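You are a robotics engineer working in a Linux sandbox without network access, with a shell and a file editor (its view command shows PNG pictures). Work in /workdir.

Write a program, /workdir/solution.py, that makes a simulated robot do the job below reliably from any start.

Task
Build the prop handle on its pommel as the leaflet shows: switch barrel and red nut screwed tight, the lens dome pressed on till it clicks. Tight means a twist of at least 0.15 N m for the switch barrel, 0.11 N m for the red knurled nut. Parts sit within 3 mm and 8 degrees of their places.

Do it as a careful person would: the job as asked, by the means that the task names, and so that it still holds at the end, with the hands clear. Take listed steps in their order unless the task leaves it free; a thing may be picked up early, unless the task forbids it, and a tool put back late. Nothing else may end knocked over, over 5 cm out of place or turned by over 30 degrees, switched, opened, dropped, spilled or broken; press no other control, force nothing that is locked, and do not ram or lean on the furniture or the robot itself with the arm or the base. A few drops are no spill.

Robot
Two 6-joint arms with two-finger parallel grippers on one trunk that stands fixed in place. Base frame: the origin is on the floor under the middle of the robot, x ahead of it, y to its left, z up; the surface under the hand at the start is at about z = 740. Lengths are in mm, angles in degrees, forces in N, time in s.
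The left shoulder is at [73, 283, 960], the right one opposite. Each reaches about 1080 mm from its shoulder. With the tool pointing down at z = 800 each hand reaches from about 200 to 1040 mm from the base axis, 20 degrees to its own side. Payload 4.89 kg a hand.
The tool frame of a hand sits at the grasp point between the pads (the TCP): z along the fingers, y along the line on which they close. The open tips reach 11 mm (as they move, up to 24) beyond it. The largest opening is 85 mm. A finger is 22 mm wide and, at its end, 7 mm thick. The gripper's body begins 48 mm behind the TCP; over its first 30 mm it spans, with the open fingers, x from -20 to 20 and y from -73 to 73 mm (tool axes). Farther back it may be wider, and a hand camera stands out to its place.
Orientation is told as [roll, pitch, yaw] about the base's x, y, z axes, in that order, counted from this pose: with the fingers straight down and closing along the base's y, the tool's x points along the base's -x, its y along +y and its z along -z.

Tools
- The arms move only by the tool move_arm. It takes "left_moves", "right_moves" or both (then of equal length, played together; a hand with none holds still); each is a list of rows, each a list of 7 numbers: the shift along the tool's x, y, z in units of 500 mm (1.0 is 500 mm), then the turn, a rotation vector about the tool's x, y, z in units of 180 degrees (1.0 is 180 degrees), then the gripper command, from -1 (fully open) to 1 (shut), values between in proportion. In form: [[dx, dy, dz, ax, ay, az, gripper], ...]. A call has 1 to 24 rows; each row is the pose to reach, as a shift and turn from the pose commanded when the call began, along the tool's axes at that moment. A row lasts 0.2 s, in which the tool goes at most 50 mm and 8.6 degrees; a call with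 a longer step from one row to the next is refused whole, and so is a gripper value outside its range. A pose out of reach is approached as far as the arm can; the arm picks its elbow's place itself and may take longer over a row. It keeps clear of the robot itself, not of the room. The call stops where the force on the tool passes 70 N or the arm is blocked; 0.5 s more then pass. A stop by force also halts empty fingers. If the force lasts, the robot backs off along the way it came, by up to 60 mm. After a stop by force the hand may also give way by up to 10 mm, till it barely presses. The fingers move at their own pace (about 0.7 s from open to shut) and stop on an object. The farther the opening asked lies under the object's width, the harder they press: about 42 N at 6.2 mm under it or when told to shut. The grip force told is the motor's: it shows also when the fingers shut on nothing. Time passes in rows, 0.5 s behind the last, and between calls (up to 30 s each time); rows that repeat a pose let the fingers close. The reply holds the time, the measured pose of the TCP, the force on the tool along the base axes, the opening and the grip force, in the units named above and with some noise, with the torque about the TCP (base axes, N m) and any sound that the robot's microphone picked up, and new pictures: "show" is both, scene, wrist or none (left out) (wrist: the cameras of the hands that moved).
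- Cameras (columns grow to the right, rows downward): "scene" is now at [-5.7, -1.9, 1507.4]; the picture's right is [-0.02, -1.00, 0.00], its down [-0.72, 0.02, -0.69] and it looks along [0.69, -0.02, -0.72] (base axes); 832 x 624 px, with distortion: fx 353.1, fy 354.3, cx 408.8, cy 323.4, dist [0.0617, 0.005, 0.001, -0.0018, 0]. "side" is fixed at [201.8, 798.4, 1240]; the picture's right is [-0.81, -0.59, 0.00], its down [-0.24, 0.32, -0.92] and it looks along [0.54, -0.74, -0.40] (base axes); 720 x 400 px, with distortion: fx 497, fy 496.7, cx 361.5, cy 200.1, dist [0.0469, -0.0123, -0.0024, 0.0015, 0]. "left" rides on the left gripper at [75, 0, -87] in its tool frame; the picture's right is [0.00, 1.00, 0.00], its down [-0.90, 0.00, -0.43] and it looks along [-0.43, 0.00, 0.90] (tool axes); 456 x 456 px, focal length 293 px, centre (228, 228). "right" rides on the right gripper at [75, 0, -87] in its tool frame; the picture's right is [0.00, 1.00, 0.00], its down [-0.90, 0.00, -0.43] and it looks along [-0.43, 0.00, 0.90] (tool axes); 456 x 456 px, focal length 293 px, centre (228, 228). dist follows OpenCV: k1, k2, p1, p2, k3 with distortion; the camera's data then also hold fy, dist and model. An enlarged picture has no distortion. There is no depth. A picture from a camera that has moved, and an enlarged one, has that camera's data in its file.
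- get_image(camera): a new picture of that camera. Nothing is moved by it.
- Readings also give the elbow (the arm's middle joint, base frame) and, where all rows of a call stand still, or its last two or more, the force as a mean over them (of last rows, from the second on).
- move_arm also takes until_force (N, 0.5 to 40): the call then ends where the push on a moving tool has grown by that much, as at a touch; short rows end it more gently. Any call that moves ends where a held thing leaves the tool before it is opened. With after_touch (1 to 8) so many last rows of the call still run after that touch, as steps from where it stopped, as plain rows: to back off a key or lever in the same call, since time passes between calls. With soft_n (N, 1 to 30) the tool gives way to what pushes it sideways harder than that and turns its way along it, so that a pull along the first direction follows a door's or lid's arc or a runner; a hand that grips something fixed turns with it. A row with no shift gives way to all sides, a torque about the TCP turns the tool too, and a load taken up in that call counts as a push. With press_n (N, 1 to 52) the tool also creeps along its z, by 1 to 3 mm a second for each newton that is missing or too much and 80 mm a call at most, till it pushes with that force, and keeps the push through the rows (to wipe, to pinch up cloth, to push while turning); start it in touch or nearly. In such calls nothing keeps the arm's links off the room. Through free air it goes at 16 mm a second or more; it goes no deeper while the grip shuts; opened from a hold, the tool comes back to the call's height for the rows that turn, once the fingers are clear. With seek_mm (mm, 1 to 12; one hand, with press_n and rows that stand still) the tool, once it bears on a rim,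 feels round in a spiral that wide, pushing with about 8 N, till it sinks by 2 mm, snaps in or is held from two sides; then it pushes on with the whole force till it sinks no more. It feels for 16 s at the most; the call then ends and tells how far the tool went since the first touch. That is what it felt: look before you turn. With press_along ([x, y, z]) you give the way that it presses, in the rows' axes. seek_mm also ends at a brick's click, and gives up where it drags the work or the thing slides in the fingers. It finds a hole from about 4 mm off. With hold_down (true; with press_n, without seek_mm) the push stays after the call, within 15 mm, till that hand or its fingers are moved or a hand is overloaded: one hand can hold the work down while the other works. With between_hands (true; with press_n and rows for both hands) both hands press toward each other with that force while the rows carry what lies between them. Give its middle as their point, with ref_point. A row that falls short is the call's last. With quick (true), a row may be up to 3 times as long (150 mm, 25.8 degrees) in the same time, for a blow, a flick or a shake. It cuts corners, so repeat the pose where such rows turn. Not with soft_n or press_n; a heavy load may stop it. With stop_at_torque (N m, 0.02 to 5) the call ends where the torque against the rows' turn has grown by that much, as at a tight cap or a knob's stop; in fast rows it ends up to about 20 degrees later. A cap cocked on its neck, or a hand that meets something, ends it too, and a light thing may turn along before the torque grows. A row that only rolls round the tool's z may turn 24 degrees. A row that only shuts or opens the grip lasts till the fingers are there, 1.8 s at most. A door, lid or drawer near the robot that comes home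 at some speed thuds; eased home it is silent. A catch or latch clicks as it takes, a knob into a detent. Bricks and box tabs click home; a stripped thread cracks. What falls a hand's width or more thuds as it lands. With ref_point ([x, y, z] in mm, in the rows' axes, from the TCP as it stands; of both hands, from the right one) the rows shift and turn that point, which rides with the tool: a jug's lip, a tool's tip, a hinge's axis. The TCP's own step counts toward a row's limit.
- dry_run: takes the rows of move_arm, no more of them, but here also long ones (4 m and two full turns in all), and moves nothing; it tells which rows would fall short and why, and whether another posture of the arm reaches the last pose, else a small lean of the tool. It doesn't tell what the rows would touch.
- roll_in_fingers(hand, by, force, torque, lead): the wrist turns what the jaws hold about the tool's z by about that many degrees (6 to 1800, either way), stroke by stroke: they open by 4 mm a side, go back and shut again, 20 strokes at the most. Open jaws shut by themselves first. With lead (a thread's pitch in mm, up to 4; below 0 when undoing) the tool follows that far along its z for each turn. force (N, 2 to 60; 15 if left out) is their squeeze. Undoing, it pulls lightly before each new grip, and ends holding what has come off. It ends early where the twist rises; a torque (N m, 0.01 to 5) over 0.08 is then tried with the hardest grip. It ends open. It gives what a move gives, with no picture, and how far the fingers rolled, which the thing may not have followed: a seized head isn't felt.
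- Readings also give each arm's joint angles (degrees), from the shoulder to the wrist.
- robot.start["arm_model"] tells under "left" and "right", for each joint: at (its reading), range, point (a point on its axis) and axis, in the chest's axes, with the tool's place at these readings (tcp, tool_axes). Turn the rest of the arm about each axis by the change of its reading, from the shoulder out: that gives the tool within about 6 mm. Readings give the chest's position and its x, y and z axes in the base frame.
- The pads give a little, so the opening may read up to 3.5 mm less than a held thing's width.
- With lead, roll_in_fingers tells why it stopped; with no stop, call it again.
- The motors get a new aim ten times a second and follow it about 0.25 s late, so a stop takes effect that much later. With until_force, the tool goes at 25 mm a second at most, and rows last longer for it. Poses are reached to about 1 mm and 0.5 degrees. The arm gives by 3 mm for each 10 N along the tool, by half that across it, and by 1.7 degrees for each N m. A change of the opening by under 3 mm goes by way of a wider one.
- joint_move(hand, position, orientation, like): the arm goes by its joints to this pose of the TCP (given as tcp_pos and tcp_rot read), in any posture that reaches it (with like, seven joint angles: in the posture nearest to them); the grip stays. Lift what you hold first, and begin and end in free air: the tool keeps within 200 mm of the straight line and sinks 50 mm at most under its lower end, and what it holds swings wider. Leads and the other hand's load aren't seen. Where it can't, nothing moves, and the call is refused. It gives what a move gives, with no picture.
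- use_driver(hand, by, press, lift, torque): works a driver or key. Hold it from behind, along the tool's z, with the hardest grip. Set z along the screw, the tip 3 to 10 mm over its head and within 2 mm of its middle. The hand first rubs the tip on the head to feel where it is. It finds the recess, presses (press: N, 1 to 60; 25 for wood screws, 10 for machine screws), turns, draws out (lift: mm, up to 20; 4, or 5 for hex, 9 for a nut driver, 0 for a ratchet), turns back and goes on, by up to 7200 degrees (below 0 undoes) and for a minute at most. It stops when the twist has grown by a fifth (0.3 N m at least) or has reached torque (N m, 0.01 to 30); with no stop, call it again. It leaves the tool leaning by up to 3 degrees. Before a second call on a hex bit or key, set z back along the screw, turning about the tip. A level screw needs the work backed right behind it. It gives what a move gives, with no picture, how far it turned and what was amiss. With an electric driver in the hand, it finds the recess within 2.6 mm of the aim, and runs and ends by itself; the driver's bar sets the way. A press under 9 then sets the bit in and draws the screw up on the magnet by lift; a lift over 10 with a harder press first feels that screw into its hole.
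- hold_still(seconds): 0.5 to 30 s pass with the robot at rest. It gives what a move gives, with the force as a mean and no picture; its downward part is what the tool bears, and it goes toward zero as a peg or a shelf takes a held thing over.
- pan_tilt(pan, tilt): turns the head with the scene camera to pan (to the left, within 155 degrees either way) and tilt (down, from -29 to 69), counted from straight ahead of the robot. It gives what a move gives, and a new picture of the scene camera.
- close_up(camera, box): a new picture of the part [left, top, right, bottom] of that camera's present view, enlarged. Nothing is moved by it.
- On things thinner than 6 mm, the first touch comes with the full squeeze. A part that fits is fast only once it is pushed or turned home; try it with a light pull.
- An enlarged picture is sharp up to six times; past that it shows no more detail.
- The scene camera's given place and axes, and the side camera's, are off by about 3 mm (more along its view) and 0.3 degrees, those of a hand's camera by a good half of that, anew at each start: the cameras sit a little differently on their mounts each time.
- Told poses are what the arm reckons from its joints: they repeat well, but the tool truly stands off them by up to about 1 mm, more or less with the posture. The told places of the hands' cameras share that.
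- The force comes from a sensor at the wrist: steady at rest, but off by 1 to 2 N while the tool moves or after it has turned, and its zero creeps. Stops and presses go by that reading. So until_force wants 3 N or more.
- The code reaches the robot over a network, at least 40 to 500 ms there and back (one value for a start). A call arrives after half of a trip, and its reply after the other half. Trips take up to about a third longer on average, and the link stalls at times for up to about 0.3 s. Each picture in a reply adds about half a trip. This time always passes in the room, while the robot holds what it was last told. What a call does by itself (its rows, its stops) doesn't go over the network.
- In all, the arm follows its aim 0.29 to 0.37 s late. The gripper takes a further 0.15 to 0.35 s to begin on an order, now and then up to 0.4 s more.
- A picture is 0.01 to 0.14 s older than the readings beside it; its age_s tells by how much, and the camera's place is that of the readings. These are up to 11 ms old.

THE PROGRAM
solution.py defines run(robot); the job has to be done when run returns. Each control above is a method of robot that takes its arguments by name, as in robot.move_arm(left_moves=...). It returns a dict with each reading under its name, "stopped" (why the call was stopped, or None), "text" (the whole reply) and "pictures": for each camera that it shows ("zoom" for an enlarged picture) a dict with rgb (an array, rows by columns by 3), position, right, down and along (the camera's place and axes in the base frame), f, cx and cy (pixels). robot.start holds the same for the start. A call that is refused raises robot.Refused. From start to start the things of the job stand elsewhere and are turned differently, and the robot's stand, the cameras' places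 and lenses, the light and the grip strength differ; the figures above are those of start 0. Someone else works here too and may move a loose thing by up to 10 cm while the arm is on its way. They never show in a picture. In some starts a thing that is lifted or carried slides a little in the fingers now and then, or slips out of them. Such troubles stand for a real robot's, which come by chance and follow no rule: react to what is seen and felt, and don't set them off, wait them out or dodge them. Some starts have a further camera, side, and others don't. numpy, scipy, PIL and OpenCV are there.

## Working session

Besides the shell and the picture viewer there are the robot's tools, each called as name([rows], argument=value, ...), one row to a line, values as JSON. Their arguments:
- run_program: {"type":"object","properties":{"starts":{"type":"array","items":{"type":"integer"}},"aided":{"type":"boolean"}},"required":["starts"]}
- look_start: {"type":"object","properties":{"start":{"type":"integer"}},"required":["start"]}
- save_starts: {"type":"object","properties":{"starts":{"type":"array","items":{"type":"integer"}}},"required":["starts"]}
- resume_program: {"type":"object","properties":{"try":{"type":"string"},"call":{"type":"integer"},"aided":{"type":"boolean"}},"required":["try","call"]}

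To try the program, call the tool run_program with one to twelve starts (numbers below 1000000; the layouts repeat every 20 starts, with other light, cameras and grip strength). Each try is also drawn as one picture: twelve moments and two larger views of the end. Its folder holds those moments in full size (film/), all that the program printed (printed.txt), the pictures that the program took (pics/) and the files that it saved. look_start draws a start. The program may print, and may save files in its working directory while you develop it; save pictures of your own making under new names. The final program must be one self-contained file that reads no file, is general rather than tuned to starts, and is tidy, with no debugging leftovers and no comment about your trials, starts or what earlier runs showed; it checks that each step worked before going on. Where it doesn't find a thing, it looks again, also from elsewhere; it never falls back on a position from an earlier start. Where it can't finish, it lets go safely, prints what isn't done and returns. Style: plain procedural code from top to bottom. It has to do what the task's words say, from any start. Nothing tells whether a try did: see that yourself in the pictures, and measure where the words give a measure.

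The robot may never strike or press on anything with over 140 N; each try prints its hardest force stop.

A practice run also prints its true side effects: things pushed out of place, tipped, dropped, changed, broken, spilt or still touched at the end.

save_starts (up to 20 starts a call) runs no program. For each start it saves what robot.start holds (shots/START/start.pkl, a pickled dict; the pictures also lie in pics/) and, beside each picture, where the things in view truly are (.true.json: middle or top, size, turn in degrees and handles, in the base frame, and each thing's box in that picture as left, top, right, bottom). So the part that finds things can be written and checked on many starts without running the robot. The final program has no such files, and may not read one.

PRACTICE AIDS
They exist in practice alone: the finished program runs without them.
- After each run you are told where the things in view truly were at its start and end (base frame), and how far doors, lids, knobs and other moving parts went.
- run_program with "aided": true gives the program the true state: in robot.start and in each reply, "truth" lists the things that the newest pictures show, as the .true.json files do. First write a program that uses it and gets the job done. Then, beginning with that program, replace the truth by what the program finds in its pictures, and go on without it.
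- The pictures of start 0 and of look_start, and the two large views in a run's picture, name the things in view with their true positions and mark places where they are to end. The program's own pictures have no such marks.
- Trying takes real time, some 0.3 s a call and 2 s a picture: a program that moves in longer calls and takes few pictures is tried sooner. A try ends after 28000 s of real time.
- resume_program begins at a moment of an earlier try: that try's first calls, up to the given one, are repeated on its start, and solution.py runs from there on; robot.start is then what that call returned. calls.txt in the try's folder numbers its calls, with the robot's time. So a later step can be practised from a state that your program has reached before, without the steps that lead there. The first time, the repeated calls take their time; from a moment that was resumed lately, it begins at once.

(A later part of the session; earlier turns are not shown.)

View /workdir/runs/029_start130/film.png

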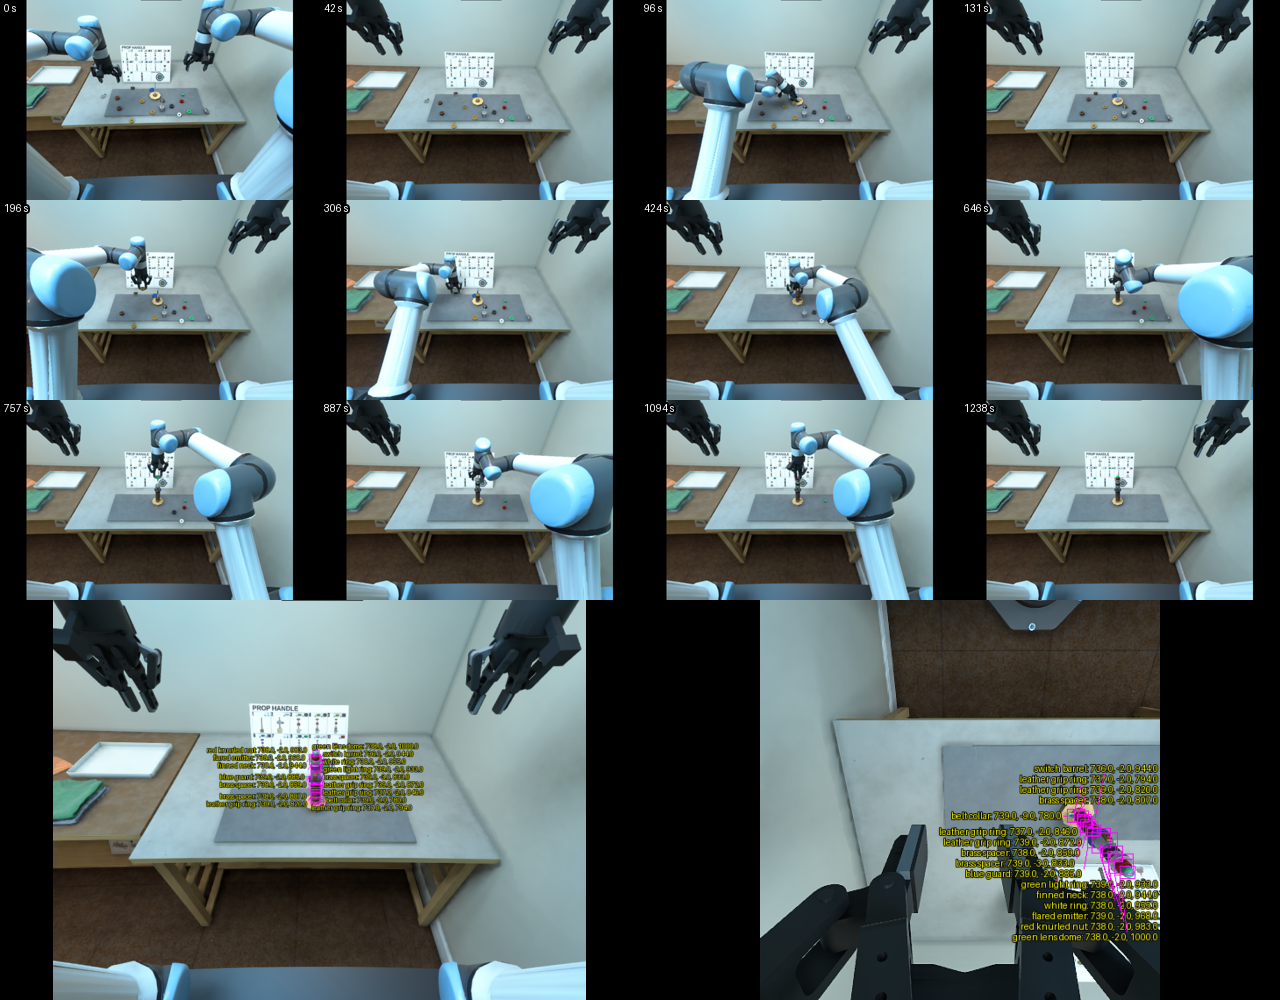

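run_program(starts=[132,133,134,135,136,137,138,139])

```text
start 132: the program ran to its end; ended at 846 s after 514 calls; force stops 0; side effects: none; picture: runs/030_start132/film.png
truly, at the start (base frame, mm): belt collar middle [543.0, 227.0, 751.0], turned -162.0 degrees; leather grip ring middle [676.0, 404.0, 760.0], turned 167.0 degrees; brass spacer middle [730.0, 414.0, 752.0], turned 98.0 degrees; leather grip ring middle [708.0, -22.0, 760.0], turned 79.0 degrees; brass spacer middle [865.0, 217.0, 744.0], turned -8.0 degrees; leather grip ring middle [784.0, 203.0, 760.0], turned -8.0 degrees; brass spacer middle [831.0, 100.0, 755.0], turned 28.0 degrees; leather grip ring middle [668.0, -75.0, 760.0], turned 80.0 degrees; blue guard middle [852.0, -81.0, 751.0], turned 178.0 degrees; green light ring middle [772.0, -346.0, 744.0], turned -6.0 degrees; finned neck middle [642.0, -304.0, 758.0], turned -94.0 degrees; white ring middle [687.0, -153.0, 755.0], turned -167.0 degrees; flared emitter middle [769.0, -62.0, 760.0], turned 177.0 degrees; switch barrel middle [559.0, -263.0, 806.0], turned -179.0 degrees; red knurled nut middle [861.0, -245.0, 746.0], turned -6.0 degrees; green lens dome middle [566.0, -111.0, 759.0], turned -50.0 degrees
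truly, at the end (base frame, mm): belt collar middle [738.0, 42.0, 780.0], turned -90.0 degrees; leather grip ring middle [739.0, 48.0, 872.0], turned 130.0 degrees; brass spacer middle [737.0, 48.0, 859.0], turned 21.0 degrees; leather grip ring middle [739.0, 48.0, 846.0], turned 82.0 degrees; brass spacer middle [738.0, 47.0, 833.0], turned -32.0 degrees; leather grip ring middle [739.0, 48.0, 794.0], turned -24.0 degrees; brass spacer middle [738.0, 48.0, 807.0], turned 18.0 degrees; leather grip ring middle [738.0, 48.0, 820.0], turned 85.0 degrees; blue guard middle [739.0, 48.0, 885.0], turned -172.0 degrees; green light ring middle [739.0, 48.0, 933.0], turned 28.0 degrees; finned neck middle [739.0, 48.0, 944.0], turned -67.0 degrees; white ring middle [737.0, 48.0, 955.0], turned -153.0 degrees; flared emitter middle [739.0, 48.0, 968.0], turned -174.0 degrees; switch barrel middle [736.0, 48.0, 944.0], turned -92.0 degrees; red knurled nut middle [738.0, 48.0, 983.0], turned -6.0 degrees; green lens dome middle [738.0, 48.0, 1000.0], turned -38.0 degrees
The switch barrel took a twist of 0.35 N m, its switch 3 degrees off the front.
The red knurled nut took a twist of 0.26 N m.
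The prop handle is built.

start 133: the program ran to its end; ended at 1096 s after 657 calls; force stops 0; side effects: none; picture: runs/030_start133/film.png
truly, at the start (base frame, mm): belt collar middle [704.0, 114.0, 756.0], turned -105.0 degrees; leather grip ring middle [638.0, 262.0, 760.0], turned -13.0 degrees; brass spacer middle [695.0, 222.0, 755.0], turned -112.0 degrees; leather grip ring middle [853.0, 240.0, 760.0], turned -38.0 degrees; brass spacer middle [638.0, -71.0, 755.0], turned 118.0 degrees; leather grip ring middle [717.0, -9.0, 760.0], turned -20.0 degrees; brass spacer middle [589.0, 165.0, 744.0], turned -49.0 degrees; leather grip ring middle [633.0, 11.0, 760.0], turned 176.0 degrees; blue guard middle [599.0, -245.0, 752.0], turned 13.0 degrees; green light ring middle [838.0, -73.0, 755.0], turned 127.0 degrees; finned neck middle [703.0, -75.0, 758.0], turned -33.0 degrees; white ring middle [913.0, -145.0, 744.0], turned -138.0 degrees; flared emitter middle [575.0, -115.0, 749.0], turned -166.0 degrees; switch barrel middle [761.0, -210.0, 806.0], turned 158.0 degrees; red knurled nut middle [843.0, -310.0, 757.0], turned -29.0 degrees; green lens dome middle [885.0, -20.0, 759.0], turned -4.0 degrees
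truly, at the end (base frame, mm): belt collar middle [789.0, -8.0, 780.0], turned -91.0 degrees; leather grip ring middle [789.0, -2.0, 872.0], turned -36.0 degrees; brass spacer middle [788.0, -2.0, 807.0], turned -141.0 degrees; leather grip ring middle [789.0, -2.0, 794.0], turned -59.0 degrees; brass spacer middle [788.0, -2.0, 833.0], turned 116.0 degrees; leather grip ring middle [789.0, -2.0, 846.0], turned -23.0 degrees; brass spacer middle [788.0, -3.0, 859.0], turned -68.0 degrees; leather grip ring middle [789.0, -3.0, 820.0], turned 177.0 degrees; blue guard middle [788.0, -3.0, 885.0], turned 19.0 degrees; green light ring middle [789.0, -3.0, 933.0], turned 127.0 degrees; finned neck middle [788.0, -2.0, 945.0], turned -37.0 degrees; white ring middle [788.0, -2.0, 955.0], turned -134.0 degrees; flared emitter middle [789.0, -2.0, 968.0], turned -173.0 degrees; switch barrel middle [786.0, -2.0, 944.0], turned -88.0 degrees; red knurled nut middle [788.0, -2.0, 983.0], turned -29.0 degrees; green lens dome middle [788.0, -2.0, 1000.0], turned -8.0 degrees
The switch barrel took a twist of 0.42 N m, its switch 3 degrees off the front.
The red knurled nut took a twist of 0.23 N m.
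The prop handle is built.

start 134: the program ran to its end; ended at 903 s after 545 calls; force stops 0; side effects: none; picture: runs/030_start134/film.png
truly, at the start (base frame, mm): belt collar middle [830.0, 349.0, 745.0], turned 133.0 degrees; leather grip ring middle [681.0, -104.0, 760.0], turned 22.0 degrees; brass spacer middle [656.0, -39.0, 755.0], turned -106.0 degrees; leather grip ring middle [873.0, 11.0, 760.0], turned 37.0 degrees; brass spacer middle [665.0, -159.0, 755.0], turned -3.0 degrees; leather grip ring middle [728.0, 327.0, 749.0], turned -76.0 degrees; brass spacer middle [902.0, 101.0, 750.0], turned 106.0 degrees; leather grip ring middle [807.0, -160.0, 760.0], turned -143.0 degrees; blue guard middle [559.0, -22.0, 744.0], turned -34.0 degrees; green light ring middle [692.0, -252.0, 755.0], turned 86.0 degrees; finned neck middle [748.0, -434.0, 747.0], turned -156.0 degrees; white ring middle [873.0, -59.0, 755.0], turned 168.0 degrees; flared emitter middle [594.0, -213.0, 754.0], turned -28.0 degrees; switch barrel middle [688.0, 95.0, 806.0], turned -14.0 degrees; red knurled nut middle [669.0, -392.0, 757.0], turned -170.0 degrees; green lens dome middle [878.0, -107.0, 759.0], turned -70.0 degrees
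truly, at the end (base frame, mm): belt collar middle [789.0, -59.0, 780.0], turned -90.0 degrees; leather grip ring middle [789.0, -52.0, 846.0], turned 23.0 degrees; brass spacer middle [788.0, -52.0, 833.0], turned -116.0 degrees; leather grip ring middle [788.0, -52.0, 820.0], turned 32.0 degrees; brass spacer middle [788.0, -52.0, 807.0], turned 4.0 degrees; leather grip ring middle [788.0, -52.0, 872.0], turned -132.0 degrees; brass spacer middle [788.0, -52.0, 859.0], turned 85.0 degrees; leather grip ring middle [789.0, -52.0, 794.0], turned -137.0 degrees; blue guard middle [788.0, -52.0, 885.0], turned -31.0 degrees; green light ring middle [789.0, -52.0, 933.0], turned 107.0 degrees; finned neck middle [788.0, -52.0, 945.0], turned -111.0 degrees; white ring middle [789.0, -52.0, 955.0], turned 179.0 degrees; flared emitter middle [788.0, -52.0, 968.0], turned -15.0 degrees; switch barrel middle [786.0, -52.0, 944.0], turned -89.0 degrees; red knurled nut middle [788.0, -52.0, 983.0], turned -158.0 degrees; green lens dome middle [788.0, -52.0, 1000.0], turned -70.0 degrees
The switch barrel took a twist of 0.55 N m, its switch 1 degrees off the front.
The red knurled nut took a twist of 0.27 N m.
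The prop handle is built.

start 135: the program ran to its end; ended at 986 s after 556 calls; force stops 0; side effects: none; picture: runs/030_start135/film.png
truly, at the start (base frame, mm): belt collar middle [798.0, 281.0, 756.0], turned 172.0 degrees; leather grip ring middle [550.0, -62.0, 757.0], turned 44.0 degrees; brass spacer middle [689.0, 459.0, 744.0], turned -145.0 degrees; leather grip ring middle [789.0, 402.0, 760.0], turned 109.0 degrees; brass spacer middle [726.0, 262.0, 755.0], turned 161.0 degrees; leather grip ring middle [682.0, 31.0, 760.0], turned 12.0 degrees; brass spacer middle [607.0, 192.0, 755.0], turned -152.0 degrees; leather grip ring middle [603.0, 26.0, 760.0], turned 32.0 degrees; blue guard middle [668.0, -357.0, 744.0], turned -158.0 degrees; green light ring middle [830.0, -81.0, 755.0], turned -24.0 degrees; finned neck middle [828.0, -319.0, 755.0], turned 4.0 degrees; white ring middle [894.0, -246.0, 744.0], turned 35.0 degrees; flared emitter middle [651.0, 108.0, 760.0], turned 40.0 degrees; switch barrel middle [831.0, 0.0, 806.0], turned -160.0 degrees; red knurled nut middle [572.0, -304.0, 757.0], turned -16.0 degrees; green lens dome middle [652.0, -290.0, 759.0], turned 8.0 degrees
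truly, at the end (base frame, mm): belt collar middle [738.0, 42.0, 780.0], turned -90.0 degrees; leather grip ring middle [739.0, 48.0, 872.0], turned 39.0 degrees; brass spacer middle [738.0, 48.0, 859.0], turned 175.0 degrees; leather grip ring middle [738.0, 48.0, 794.0], turned 69.0 degrees; brass spacer middle [737.0, 48.0, 807.0], turned 147.0 degrees; leather grip ring middle [739.0, 47.0, 846.0], turned 4.0 degrees; brass spacer middle [739.0, 48.0, 833.0], turned -165.0 degrees; leather grip ring middle [739.0, 48.0, 820.0], turned 36.0 degrees; blue guard middle [738.0, 48.0, 885.0], turned -125.0 degrees; green light ring middle [738.0, 48.0, 933.0], turned -19.0 degrees; finned neck middle [738.0, 48.0, 945.0], turned 72.0 degrees; white ring middle [738.0, 48.0, 955.0], turned 61.0 degrees; flared emitter middle [739.0, 48.0, 968.0], turned 36.0 degrees; switch barrel middle [736.0, 48.0, 944.0], turned -87.0 degrees; red knurled nut middle [738.0, 48.0, 983.0], turned -7.0 degrees; green lens dome middle [738.0, 48.0, 1000.0], turned 30.0 degrees
The switch barrel took a twist of 0.47 N m, its switch 3 degrees off the front.
The red knurled nut took a twist of 0.25 N m.
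The prop handle is built.

start 136: the program ran to its end; ended at 1653 s after 961 calls; force stops 0; side effects: none; picture: runs/030_start136/film.png
truly, at the start (base frame, mm): belt collar middle [486.0, 27.0, 745.0], turned -120.0 degrees; leather grip ring middle [596.0, 115.0, 760.0], turned -75.0 degrees; brass spacer middle [797.0, 294.0, 751.0], turned -34.0 degrees; leather grip ring middle [667.0, -134.0, 760.0], turned 155.0 degrees; brass spacer middle [664.0, 357.0, 744.0], turned 156.0 degrees; leather grip ring middle [502.0, 239.0, 757.0], turned -62.0 degrees; brass spacer middle [714.0, 25.0, 755.0], turned -123.0 degrees; leather grip ring middle [571.0, 55.0, 760.0], turned -96.0 degrees; blue guard middle [481.0, -91.0, 744.0], turned 23.0 degrees; green light ring middle [524.0, -372.0, 755.0], turned 82.0 degrees; finned neck middle [744.0, -107.0, 758.0], turned -21.0 degrees; white ring middle [725.0, -415.0, 753.0], turned 14.0 degrees; flared emitter middle [820.0, -380.0, 749.0], turned -9.0 degrees; switch barrel middle [782.0, -194.0, 806.0], turned -122.0 degrees; red knurled nut middle [615.0, -411.0, 757.0], turned 68.0 degrees; green lens dome middle [598.0, -90.0, 759.0], turned 83.0 degrees
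truly, at the end (base frame, mm): belt collar middle [689.0, -58.0, 780.0], turned -91.0 degrees; leather grip ring middle [689.0, -52.0, 820.0], turned -86.0 degrees; brass spacer middle [689.0, -52.0, 859.0], turned -66.0 degrees; leather grip ring middle [689.0, -52.0, 794.0], turned 162.0 degrees; brass spacer middle [688.0, -52.0, 833.0], turned 107.0 degrees; leather grip ring middle [689.0, -52.0, 872.0], turned -83.0 degrees; brass spacer middle [689.0, -51.0, 807.0], turned -131.0 degrees; leather grip ring middle [689.0, -52.0, 846.0], turned -110.0 degrees; blue guard middle [688.0, -52.0, 885.0], turned 14.0 degrees; green light ring middle [689.0, -52.0, 933.0], turned 112.0 degrees; finned neck middle [688.0, -52.0, 944.0], turned -16.0 degrees; white ring middle [687.0, -52.0, 955.0], turned 68.0 degrees; flared emitter middle [688.0, -52.0, 968.0], turned 19.0 degrees; switch barrel middle [686.0, -52.0, 944.0], turned -88.0 degrees; red knurled nut middle [688.0, -52.0, 983.0], turned 88.0 degrees; green lens dome middle [688.0, -52.0, 1000.0], turned 88.0 degrees
At the belt collar: the left hand missed the belt collar.
The switch barrel took a twist of 0.38 N m, its switch 7 degrees off the front.
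The switch barrel took a twist of 0.51 N m, its switch 13 degrees off the front.
The switch barrel took a twist of 0.37 N m, its switch 1 degrees off the front.
The red knurled nut took a twist of 0.25 N m.
The prop handle is built.

start 137: the program ran to its end; ended at 1631 s after 819 calls; force stops 0; side effects: none; picture: runs/030_start137/film.png
truly, at the start (base frame, mm): belt collar middle [651.0, 259.0, 756.0], turned -17.0 degrees; leather grip ring middle [772.0, 330.0, 760.0], turned -104.0 degrees; brass spacer middle [816.0, 258.0, 755.0], turned 92.0 degrees; leather grip ring middle [702.0, 191.0, 760.0], turned 72.0 degrees; brass spacer middle [688.0, 395.0, 755.0], turned 118.0 degrees; leather grip ring middle [850.0, 318.0, 755.0], turned 102.0 degrees; brass spacer middle [555.0, 319.0, 754.0], turned -85.0 degrees; leather grip ring middle [614.0, 418.0, 756.0], turned 9.0 degrees; blue guard middle [651.0, -326.0, 751.0], turned -9.0 degrees; green light ring middle [552.0, 5.0, 753.0], turned 17.0 degrees; finned neck middle [717.0, 128.0, 758.0], turned 78.0 degrees; white ring middle [726.0, -44.0, 755.0], turned 72.0 degrees; flared emitter middle [824.0, 29.0, 760.0], turned 43.0 degrees; switch barrel middle [523.0, -111.0, 795.0], turned -14.0 degrees; red knurled nut middle [912.0, -239.0, 746.0], turned -133.0 degrees; green lens dome middle [562.0, -192.0, 759.0], turned -81.0 degrees
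truly, at the end (base frame, mm): belt collar middle [738.0, 41.0, 780.0], turned -94.0 degrees; leather grip ring middle [739.0, 48.0, 794.0], turned -130.0 degrees; brass spacer middle [739.0, 48.0, 807.0], turned 66.0 degrees; leather grip ring middle [739.0, 48.0, 820.0], turned 54.0 degrees; brass spacer middle [739.0, 48.0, 833.0], turned 76.0 degrees; leather grip ring middle [739.0, 47.0, 871.0], turned 59.0 degrees; brass spacer middle [739.0, 47.0, 858.0], turned -120.0 degrees; leather grip ring middle [739.0, 48.0, 845.0], turned -68.0 degrees; blue guard middle [739.0, 47.0, 884.0], turned -11.0 degrees; green light ring middle [739.0, 48.0, 933.0], turned 9.0 degrees; finned neck middle [739.0, 48.0, 944.0], turned 65.0 degrees; white ring middle [739.0, 48.0, 955.0], turned 72.0 degrees; flared emitter middle [739.0, 48.0, 968.0], turned 32.0 degrees; switch barrel middle [737.0, 48.0, 944.0], turned -93.0 degrees; red knurled nut middle [739.0, 48.0, 983.0], turned -132.0 degrees; green lens dome middle [739.0, 48.0, 1000.0], turned -72.0 degrees
The switch barrel took a twist of 0.33 N m, its switch 71 degrees off the front.
The switch barrel took a twist of 0.33 N m, its switch 1 degrees off the front.
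The red knurled nut took a twist of 0.23 N m.
The prop handle is built.

start 138: the program ran to its end; ended at 1360 s after 701 calls; force stops 0; side effects: none; picture: runs/030_start138/film.png
truly, at the start (base frame, mm): belt collar middle [483.0, 15.0, 745.0], turned -91.0 degrees; leather grip ring middle [580.0, 186.0, 760.0], turned 100.0 degrees; brass spacer middle [546.0, 250.0, 755.0], turned -169.0 degrees; leather grip ring middle [495.0, -132.0, 755.0], turned -34.0 degrees; brass spacer middle [489.0, 191.0, 744.0], turned -159.0 degrees; leather grip ring middle [622.0, 112.0, 760.0], turned 137.0 degrees; brass spacer middle [487.0, 266.0, 744.0], turned -130.0 degrees; leather grip ring middle [467.0, 78.0, 749.0], turned -49.0 degrees; blue guard middle [747.0, -465.0, 754.0], turned -14.0 degrees; green light ring middle [526.0, -386.0, 755.0], turned 17.0 degrees; finned neck middle [701.0, -279.0, 758.0], turned -84.0 degrees; white ring middle [570.0, -259.0, 755.0], turned -122.0 degrees; flared emitter middle [784.0, -230.0, 760.0], turned -5.0 degrees; switch barrel middle [651.0, -197.0, 806.0], turned 18.0 degrees; red knurled nut middle [558.0, -134.0, 757.0], turned 124.0 degrees; green lens dome middle [558.0, -456.0, 759.0], turned 77.0 degrees
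truly, at the end (base frame, mm): belt collar middle [689.0, -109.0, 780.0], turned -89.0 degrees; leather grip ring middle [689.0, -103.0, 846.0], turned 70.0 degrees; brass spacer middle [688.0, -103.0, 859.0], turned 159.0 degrees; leather grip ring middle [689.0, -103.0, 872.0], turned -32.0 degrees; brass spacer middle [688.0, -103.0, 833.0], turned 176.0 degrees; leather grip ring middle [688.0, -103.0, 794.0], turned 120.0 degrees; brass spacer middle [688.0, -103.0, 807.0], turned -169.0 degrees; leather grip ring middle [688.0, -103.0, 820.0], turned -60.0 degrees; blue guard middle [688.0, -102.0, 885.0], turned 33.0 degrees; green light ring middle [689.0, -103.0, 933.0], turned 40.0 degrees; finned neck middle [688.0, -103.0, 945.0], turned -71.0 degrees; white ring middle [688.0, -102.0, 955.0], turned -112.0 degrees; flared emitter middle [687.0, -102.0, 968.0], turned -2.0 degrees; switch barrel middle [686.0, -102.0, 944.0], turned -88.0 degrees; red knurled nut middle [688.0, -102.0, 983.0], turned 96.0 degrees; green lens dome middle [688.0, -102.0, 1000.0], turned 118.0 degrees
The switch barrel took a twist of 0.39 N m, its switch 3 degrees off the front.
The red knurled nut took a twist of 0.20 N m.
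The prop handle is built.

start 139: the program ran to its end; ended at 1078 s after 613 calls; force stops 0; side effects: none; picture: runs/030_start139/film.png
truly, at the start (base frame, mm): belt collar middle [789.0, 244.0, 756.0], turned 55.0 degrees; leather grip ring middle [492.0, 329.0, 754.0], turned 123.0 degrees; brass spacer middle [504.0, -20.0, 753.0], turned 73.0 degrees; leather grip ring middle [578.0, 26.0, 760.0], turned -90.0 degrees; brass spacer middle [780.0, 355.0, 755.0], turned -177.0 degrees; leather grip ring middle [716.0, 440.0, 749.0], turned 119.0 degrees; brass spacer middle [678.0, 134.0, 755.0], turned -117.0 degrees; leather grip ring middle [606.0, 368.0, 760.0], turned -110.0 degrees; blue guard middle [604.0, 115.0, 755.0], turned -142.0 degrees; green light ring middle [640.0, -110.0, 755.0], turned -131.0 degrees; finned neck middle [502.0, -167.0, 756.0], turned -61.0 degrees; white ring middle [610.0, -325.0, 750.0], turned 31.0 degrees; flared emitter middle [740.0, -278.0, 760.0], turned -38.0 degrees; switch barrel middle [436.0, -264.0, 757.0], turned -91.0 degrees; red knurled nut middle [784.0, -29.0, 757.0], turned 93.0 degrees; green lens dome middle [693.0, -11.0, 759.0], turned -39.0 degrees
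truly, at the end (base frame, mm): belt collar middle [688.0, 40.0, 780.0], turned -89.0 degrees; leather grip ring middle [689.0, 47.0, 872.0], turned 93.0 degrees; brass spacer middle [689.0, 48.0, 833.0], turned 74.0 degrees; leather grip ring middle [688.0, 47.0, 820.0], turned -102.0 degrees; brass spacer middle [688.0, 48.0, 859.0], turned 145.0 degrees; leather grip ring middle [688.0, 47.0, 794.0], turned 75.0 degrees; brass spacer middle [689.0, 49.0, 807.0], turned -136.0 degrees; leather grip ring middle [688.0, 48.0, 846.0], turned -135.0 degrees; blue guard middle [688.0, 48.0, 885.0], turned -157.0 degrees; green light ring middle [688.0, 48.0, 933.0], turned -119.0 degrees; finned neck middle [687.0, 48.0, 945.0], turned -40.0 degrees; white ring middle [687.0, 48.0, 955.0], turned 110.0 degrees; flared emitter middle [688.0, 48.0, 968.0], turned -19.0 degrees; switch barrel middle [686.0, 48.0, 944.0], turned -87.0 degrees; red knurled nut middle [688.0, 48.0, 983.0], turned 83.0 degrees; green lens dome middle [688.0, 48.0, 1000.0], turned -52.0 degrees
At the leather grip ring: the left arm was stopped: stopped in row 1 (left hand): the held thing left the tool; the commanded pose is now the measured one.
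At the switch barrel: the switch barrel has slipped.
At the switch barrel: the right arm was stopped: stopped in row 1 (right hand): the held thing left the tool; the commanded pose is now the measured one.
The switch barrel took a twist of 0.49 N m, its switch 1 degrees off the front.
At the flared emitter: the right arm was stopped: stopped in row 7 (right hand): the held thing left the tool; the commanded pose is now the measured one.
The red knurled nut took a twist of 0.28 N m.
The prop handle is built.
```

View /workdir/runs/030_start139/film.png

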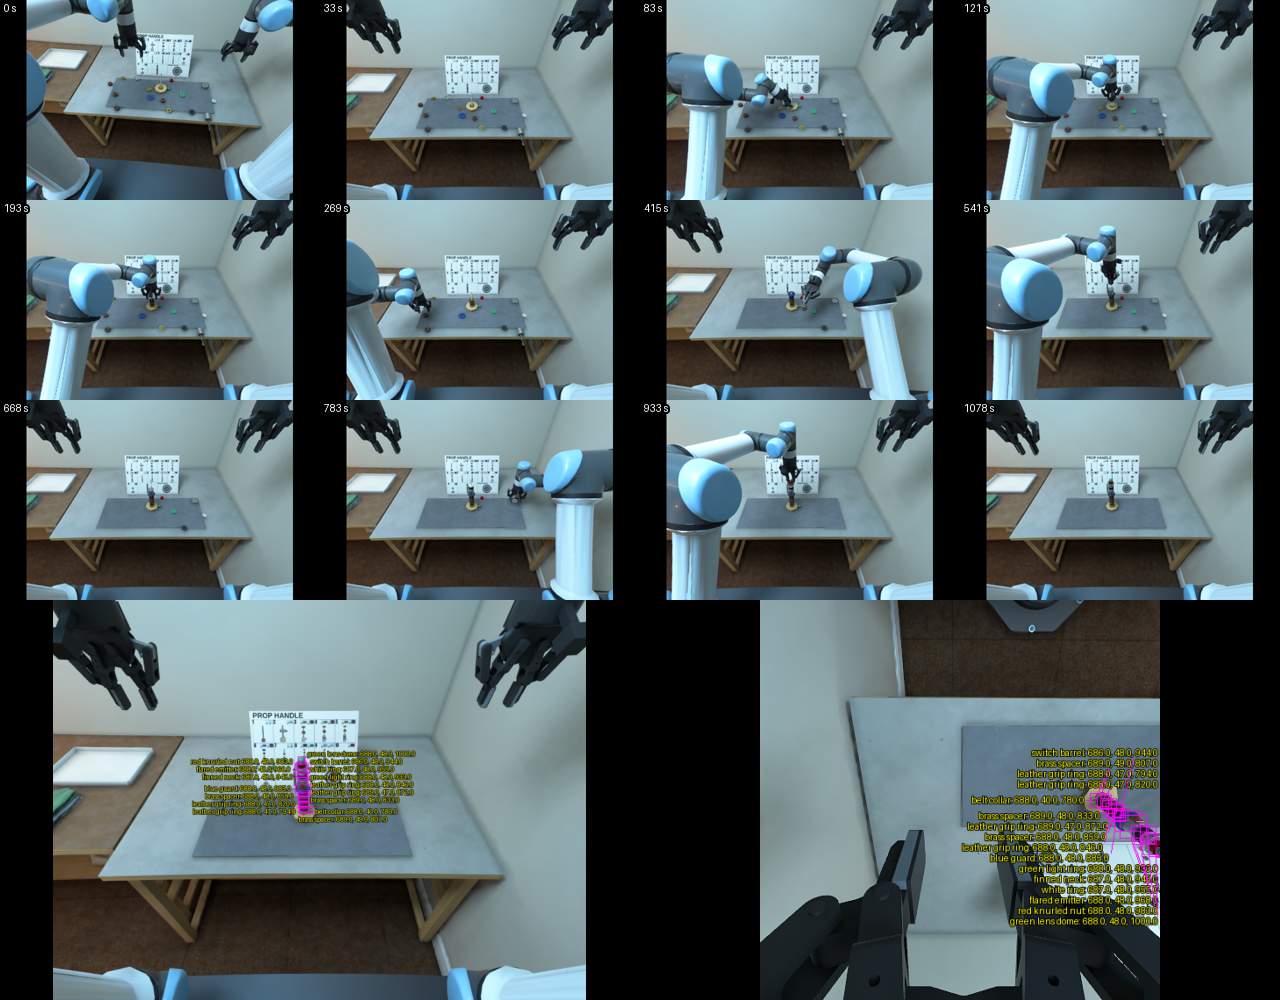

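```bash
cd /workdir && md5sum solution.py && for d in runs/029_start* runs/030_start*; do echo "== $d"; cut -c1-170 $d/printed.txt; done; ls runs/030_start139; head -5 runs/030_start139/calls.txt
```

```text
f1e6c2072e27263709e5613d2cb824c6  solution.py
== runs/029_start120
At the brass spacer: the left arm was stopped: stopped in row 1 (left hand): the held thing left the tool; the commanded pose is now the measured one.
The switch barrel took a twist of 0.34 N m, its switch 1 degrees off the front.
The red knurled nut took a twist of 0.26 N m.
The prop handle is built.
== runs/029_start121
At the leather grip ring: the left hand missed the leather grip ring.
The switch barrel took a twist of 0.37 N m, its switch 3 degrees off the front.
The red knurled nut took a twist of 0.21 N m.
The prop handle is built.
== runs/029_start122
At the leather grip ring: the left arm was stopped: stopped in row 5 (left hand): the held thing left the tool; the commanded pose is now the measured one.
The switch barrel took a twist of 0.36 N m, its switch 3 degrees off the front.
The red knurled nut took a twist of 0.20 N m.
The prop handle is built.
== runs/029_start123
At the leather grip ring: the left hand missed the leather grip ring.
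The switch barrel took a twist of 0.46 N m, its switch 1 degrees off the front.
The red knurled nut took a twist of 0.25 N m.
The prop handle is built.
== runs/029_start124
The switch barrel took a twist of 0.40 N m, its switch 3 degrees off the front.
The red knurled nut took a twist of 0.27 N m.
The prop handle is built.
== runs/029_start125
At the blue guard: the blue guard is not where it was seen.
The switch barrel took a twist of 0.43 N m, its switch 3 degrees off the front.
The red knurled nut took a twist of 0.22 N m.
The prop handle is built.
== runs/029_start126
At the brass spacer: the left hand missed the brass spacer.
The switch barrel took a twist of 0.50 N m, its switch 1 degrees off the front.
The red knurled nut took a twist of 0.25 N m.
The prop handle is built.
== runs/029_start127
The switch barrel took a twist of 0.50 N m, its switch 3 degrees off the front.
At the flared emitter: the flared emitter is not where it was seen.
At the flared emitter: the flared emitter is not where it was seen.
The red knurled nut took a twist of 0.26 N m.
The prop handle is built.
== runs/029_start128
At the brass spacer: the right arm was stopped: stopped in row 5 (right hand): the held thing left the tool; the commanded pose is now the measured one.
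At the leather grip ring: the left arm was stopped: stopped in row 9 (left hand): the held thing left the tool; the commanded pose is now the measured one.
The switch barrel took a twist of 0.35 N m, its switch 1 degrees off the front.
The red knurled nut took a twist of 0.29 N m.
The prop handle is built.
== runs/029_start129
The switch barrel took a twist of 0.41 N m, its switch 1 degrees off the front.
The red knurled nut took a twist of 0.23 N m.
The prop handle is built.
== runs/029_start130
At the leather grip ring: the left hand missed the leather grip ring.
The switch barrel took a twist of 0.32 N m, its switch 5 degrees off the front.
The red knurled nut took a twist of 0.20 N m.
The prop handle is built.
== runs/029_start131
The switch barrel took a twist of 0.47 N m, its switch 1 degrees off the front.
The red knurled nut took a twist of 0.26 N m.
The prop handle is built.
== runs/030_start132
The switch barrel took a twist of 0.35 N m, its switch 3 degrees off the front.
The red knurled nut took a twist of 0.26 N m.
The prop handle is built.
== runs/030_start133
The switch barrel took a twist of 0.42 N m, its switch 3 degrees off the front.
The red knurled nut took a twist of 0.23 N m.
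The prop handle is built.
== runs/030_start134
The switch barrel took a twist of 0.55 N m, its switch 1 degrees off the front.
The red knurled nut took a twist of 0.27 N m.
The prop handle is built.
== runs/030_start135
The switch barrel took a twist of 0.47 N m, its switch 3 degrees off the front.
The red knurled nut took a twist of 0.25 N m.
The prop handle is built.
== runs/030_start136
At the belt collar: the left hand missed the belt collar.
The switch barrel took a twist of 0.38 N m, its switch 7 degrees off the front.
The switch barrel took a twist of 0.51 N m, its switch 13 degrees off the front.
The switch barrel took a twist of 0.37 N m, its switch 1 degrees off the front.
The red knurled nut took a twist of 0.25 N m.
The prop handle is built.
== runs/030_start137
The switch barrel took a twist of 0.33 N m, its switch 71 degrees off the front.
The switch barrel took a twist of 0.33 N m, its switch 1 degrees off the front.
The red knurled nut took a twist of 0.23 N m.
The prop handle is built.
== runs/030_start138
The switch barrel took a twist of 0.39 N m, its switch 3 degrees off the front.
The red knurled nut took a twist of 0.20 N m.
The prop handle is built.
== runs/030_start139
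At the leather grip ring: the left arm was stopped: stopped in row 1 (left hand): the held thing left the tool; the commanded pose is now the measured one.
At the switch barrel: the switch barrel has slipped.
At the switch barrel: the right arm was stopped: stopped in row 1 (right hand): the held thing left the tool; the commanded pose is now the measured one.
The switch barrel took a twist of 0.49 N m, its switch 1 degrees off the front.
At the flared emitter: the right arm was stopped: stopped in row 7 (right hand): the held thing left the tool; the commanded pose is now the measured one.
The red knurled nut took a twist of 0.28 N m.
The prop handle is built.
calls.txt
film
film.png
pics
printed.txt
solution.py
1 0.1 s get_image
2 2.4 s move_arm
3 2.6 s get_image
4 2.9 s get_image
5 5.4 s move_arm
```

```bash
cd /workdir && grep -n -B8 -A3 "has slipped" solution.py | head -90; grep -n -i "click" solution.py
```

```text
1061-    kind, grip, origin = rig["held"][hand]
1062-    pose = tool(hand)
1063-    view = hand_view(hand, apply(pose @ grip, hull(kind)), 16)
1064-    outline, spin = partial(part_outline, kind, marker=kind in FACING), 3 if kind in FACING else 1
1065-    (near, score), (far, far_score) = (
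1066-        fit(outline, [view], pose @ grip, (slide, 0.5, slide, 1, 2 * slide, spin), pose[:3, :3], 4, 60)
1067-        for slide in (1, 4))
1068-    if max(score, far_score) < (0.42 if kind == DOME else 0.28) or not holding(hand, width(kind, grip)):
1069:        raise RuntimeError(f"the {kind} has slipped")
1070-    rig["held"][hand] = kind, inv(pose) @ (far if far_score > score + 0.06 else near), origin
1071-    return rig["held"][hand][1]
1072-
--
1607-    else:
1608-        inspect(hand)
1609-
1610-
1611-def clear_hands():
1612-    """Puts down what a hand still holds, opens the fingers and takes both hands out of the way.
1613-
1614-    The part goes on a free place or, where that keeps failing, back to where it was taken.
1615:    One that has slipped out just over the rod may have gone on, which is looked at.
1616-    """
1617-    rig["reply"] = rig["robot"].hold_still(seconds=1)
1618-    for hand, (kind, grip, origin) in list(rig["held"].items()):
5:wrist feels their twist, and the dome is pressed until it clicks. After any trouble the hands are
1572:    """Presses on the dome with the shut fingertips, harder each time, until it clicks."""
1580:        if not clicked():
1583:    if not clicked():
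1584:        raise RuntimeError("the lens dome did not click")
1587:def clicked():
1588:    return "snap" in rig["heard"] or "click" in rig["heard"]
1599:    if kind == DOME and not clicked():
```

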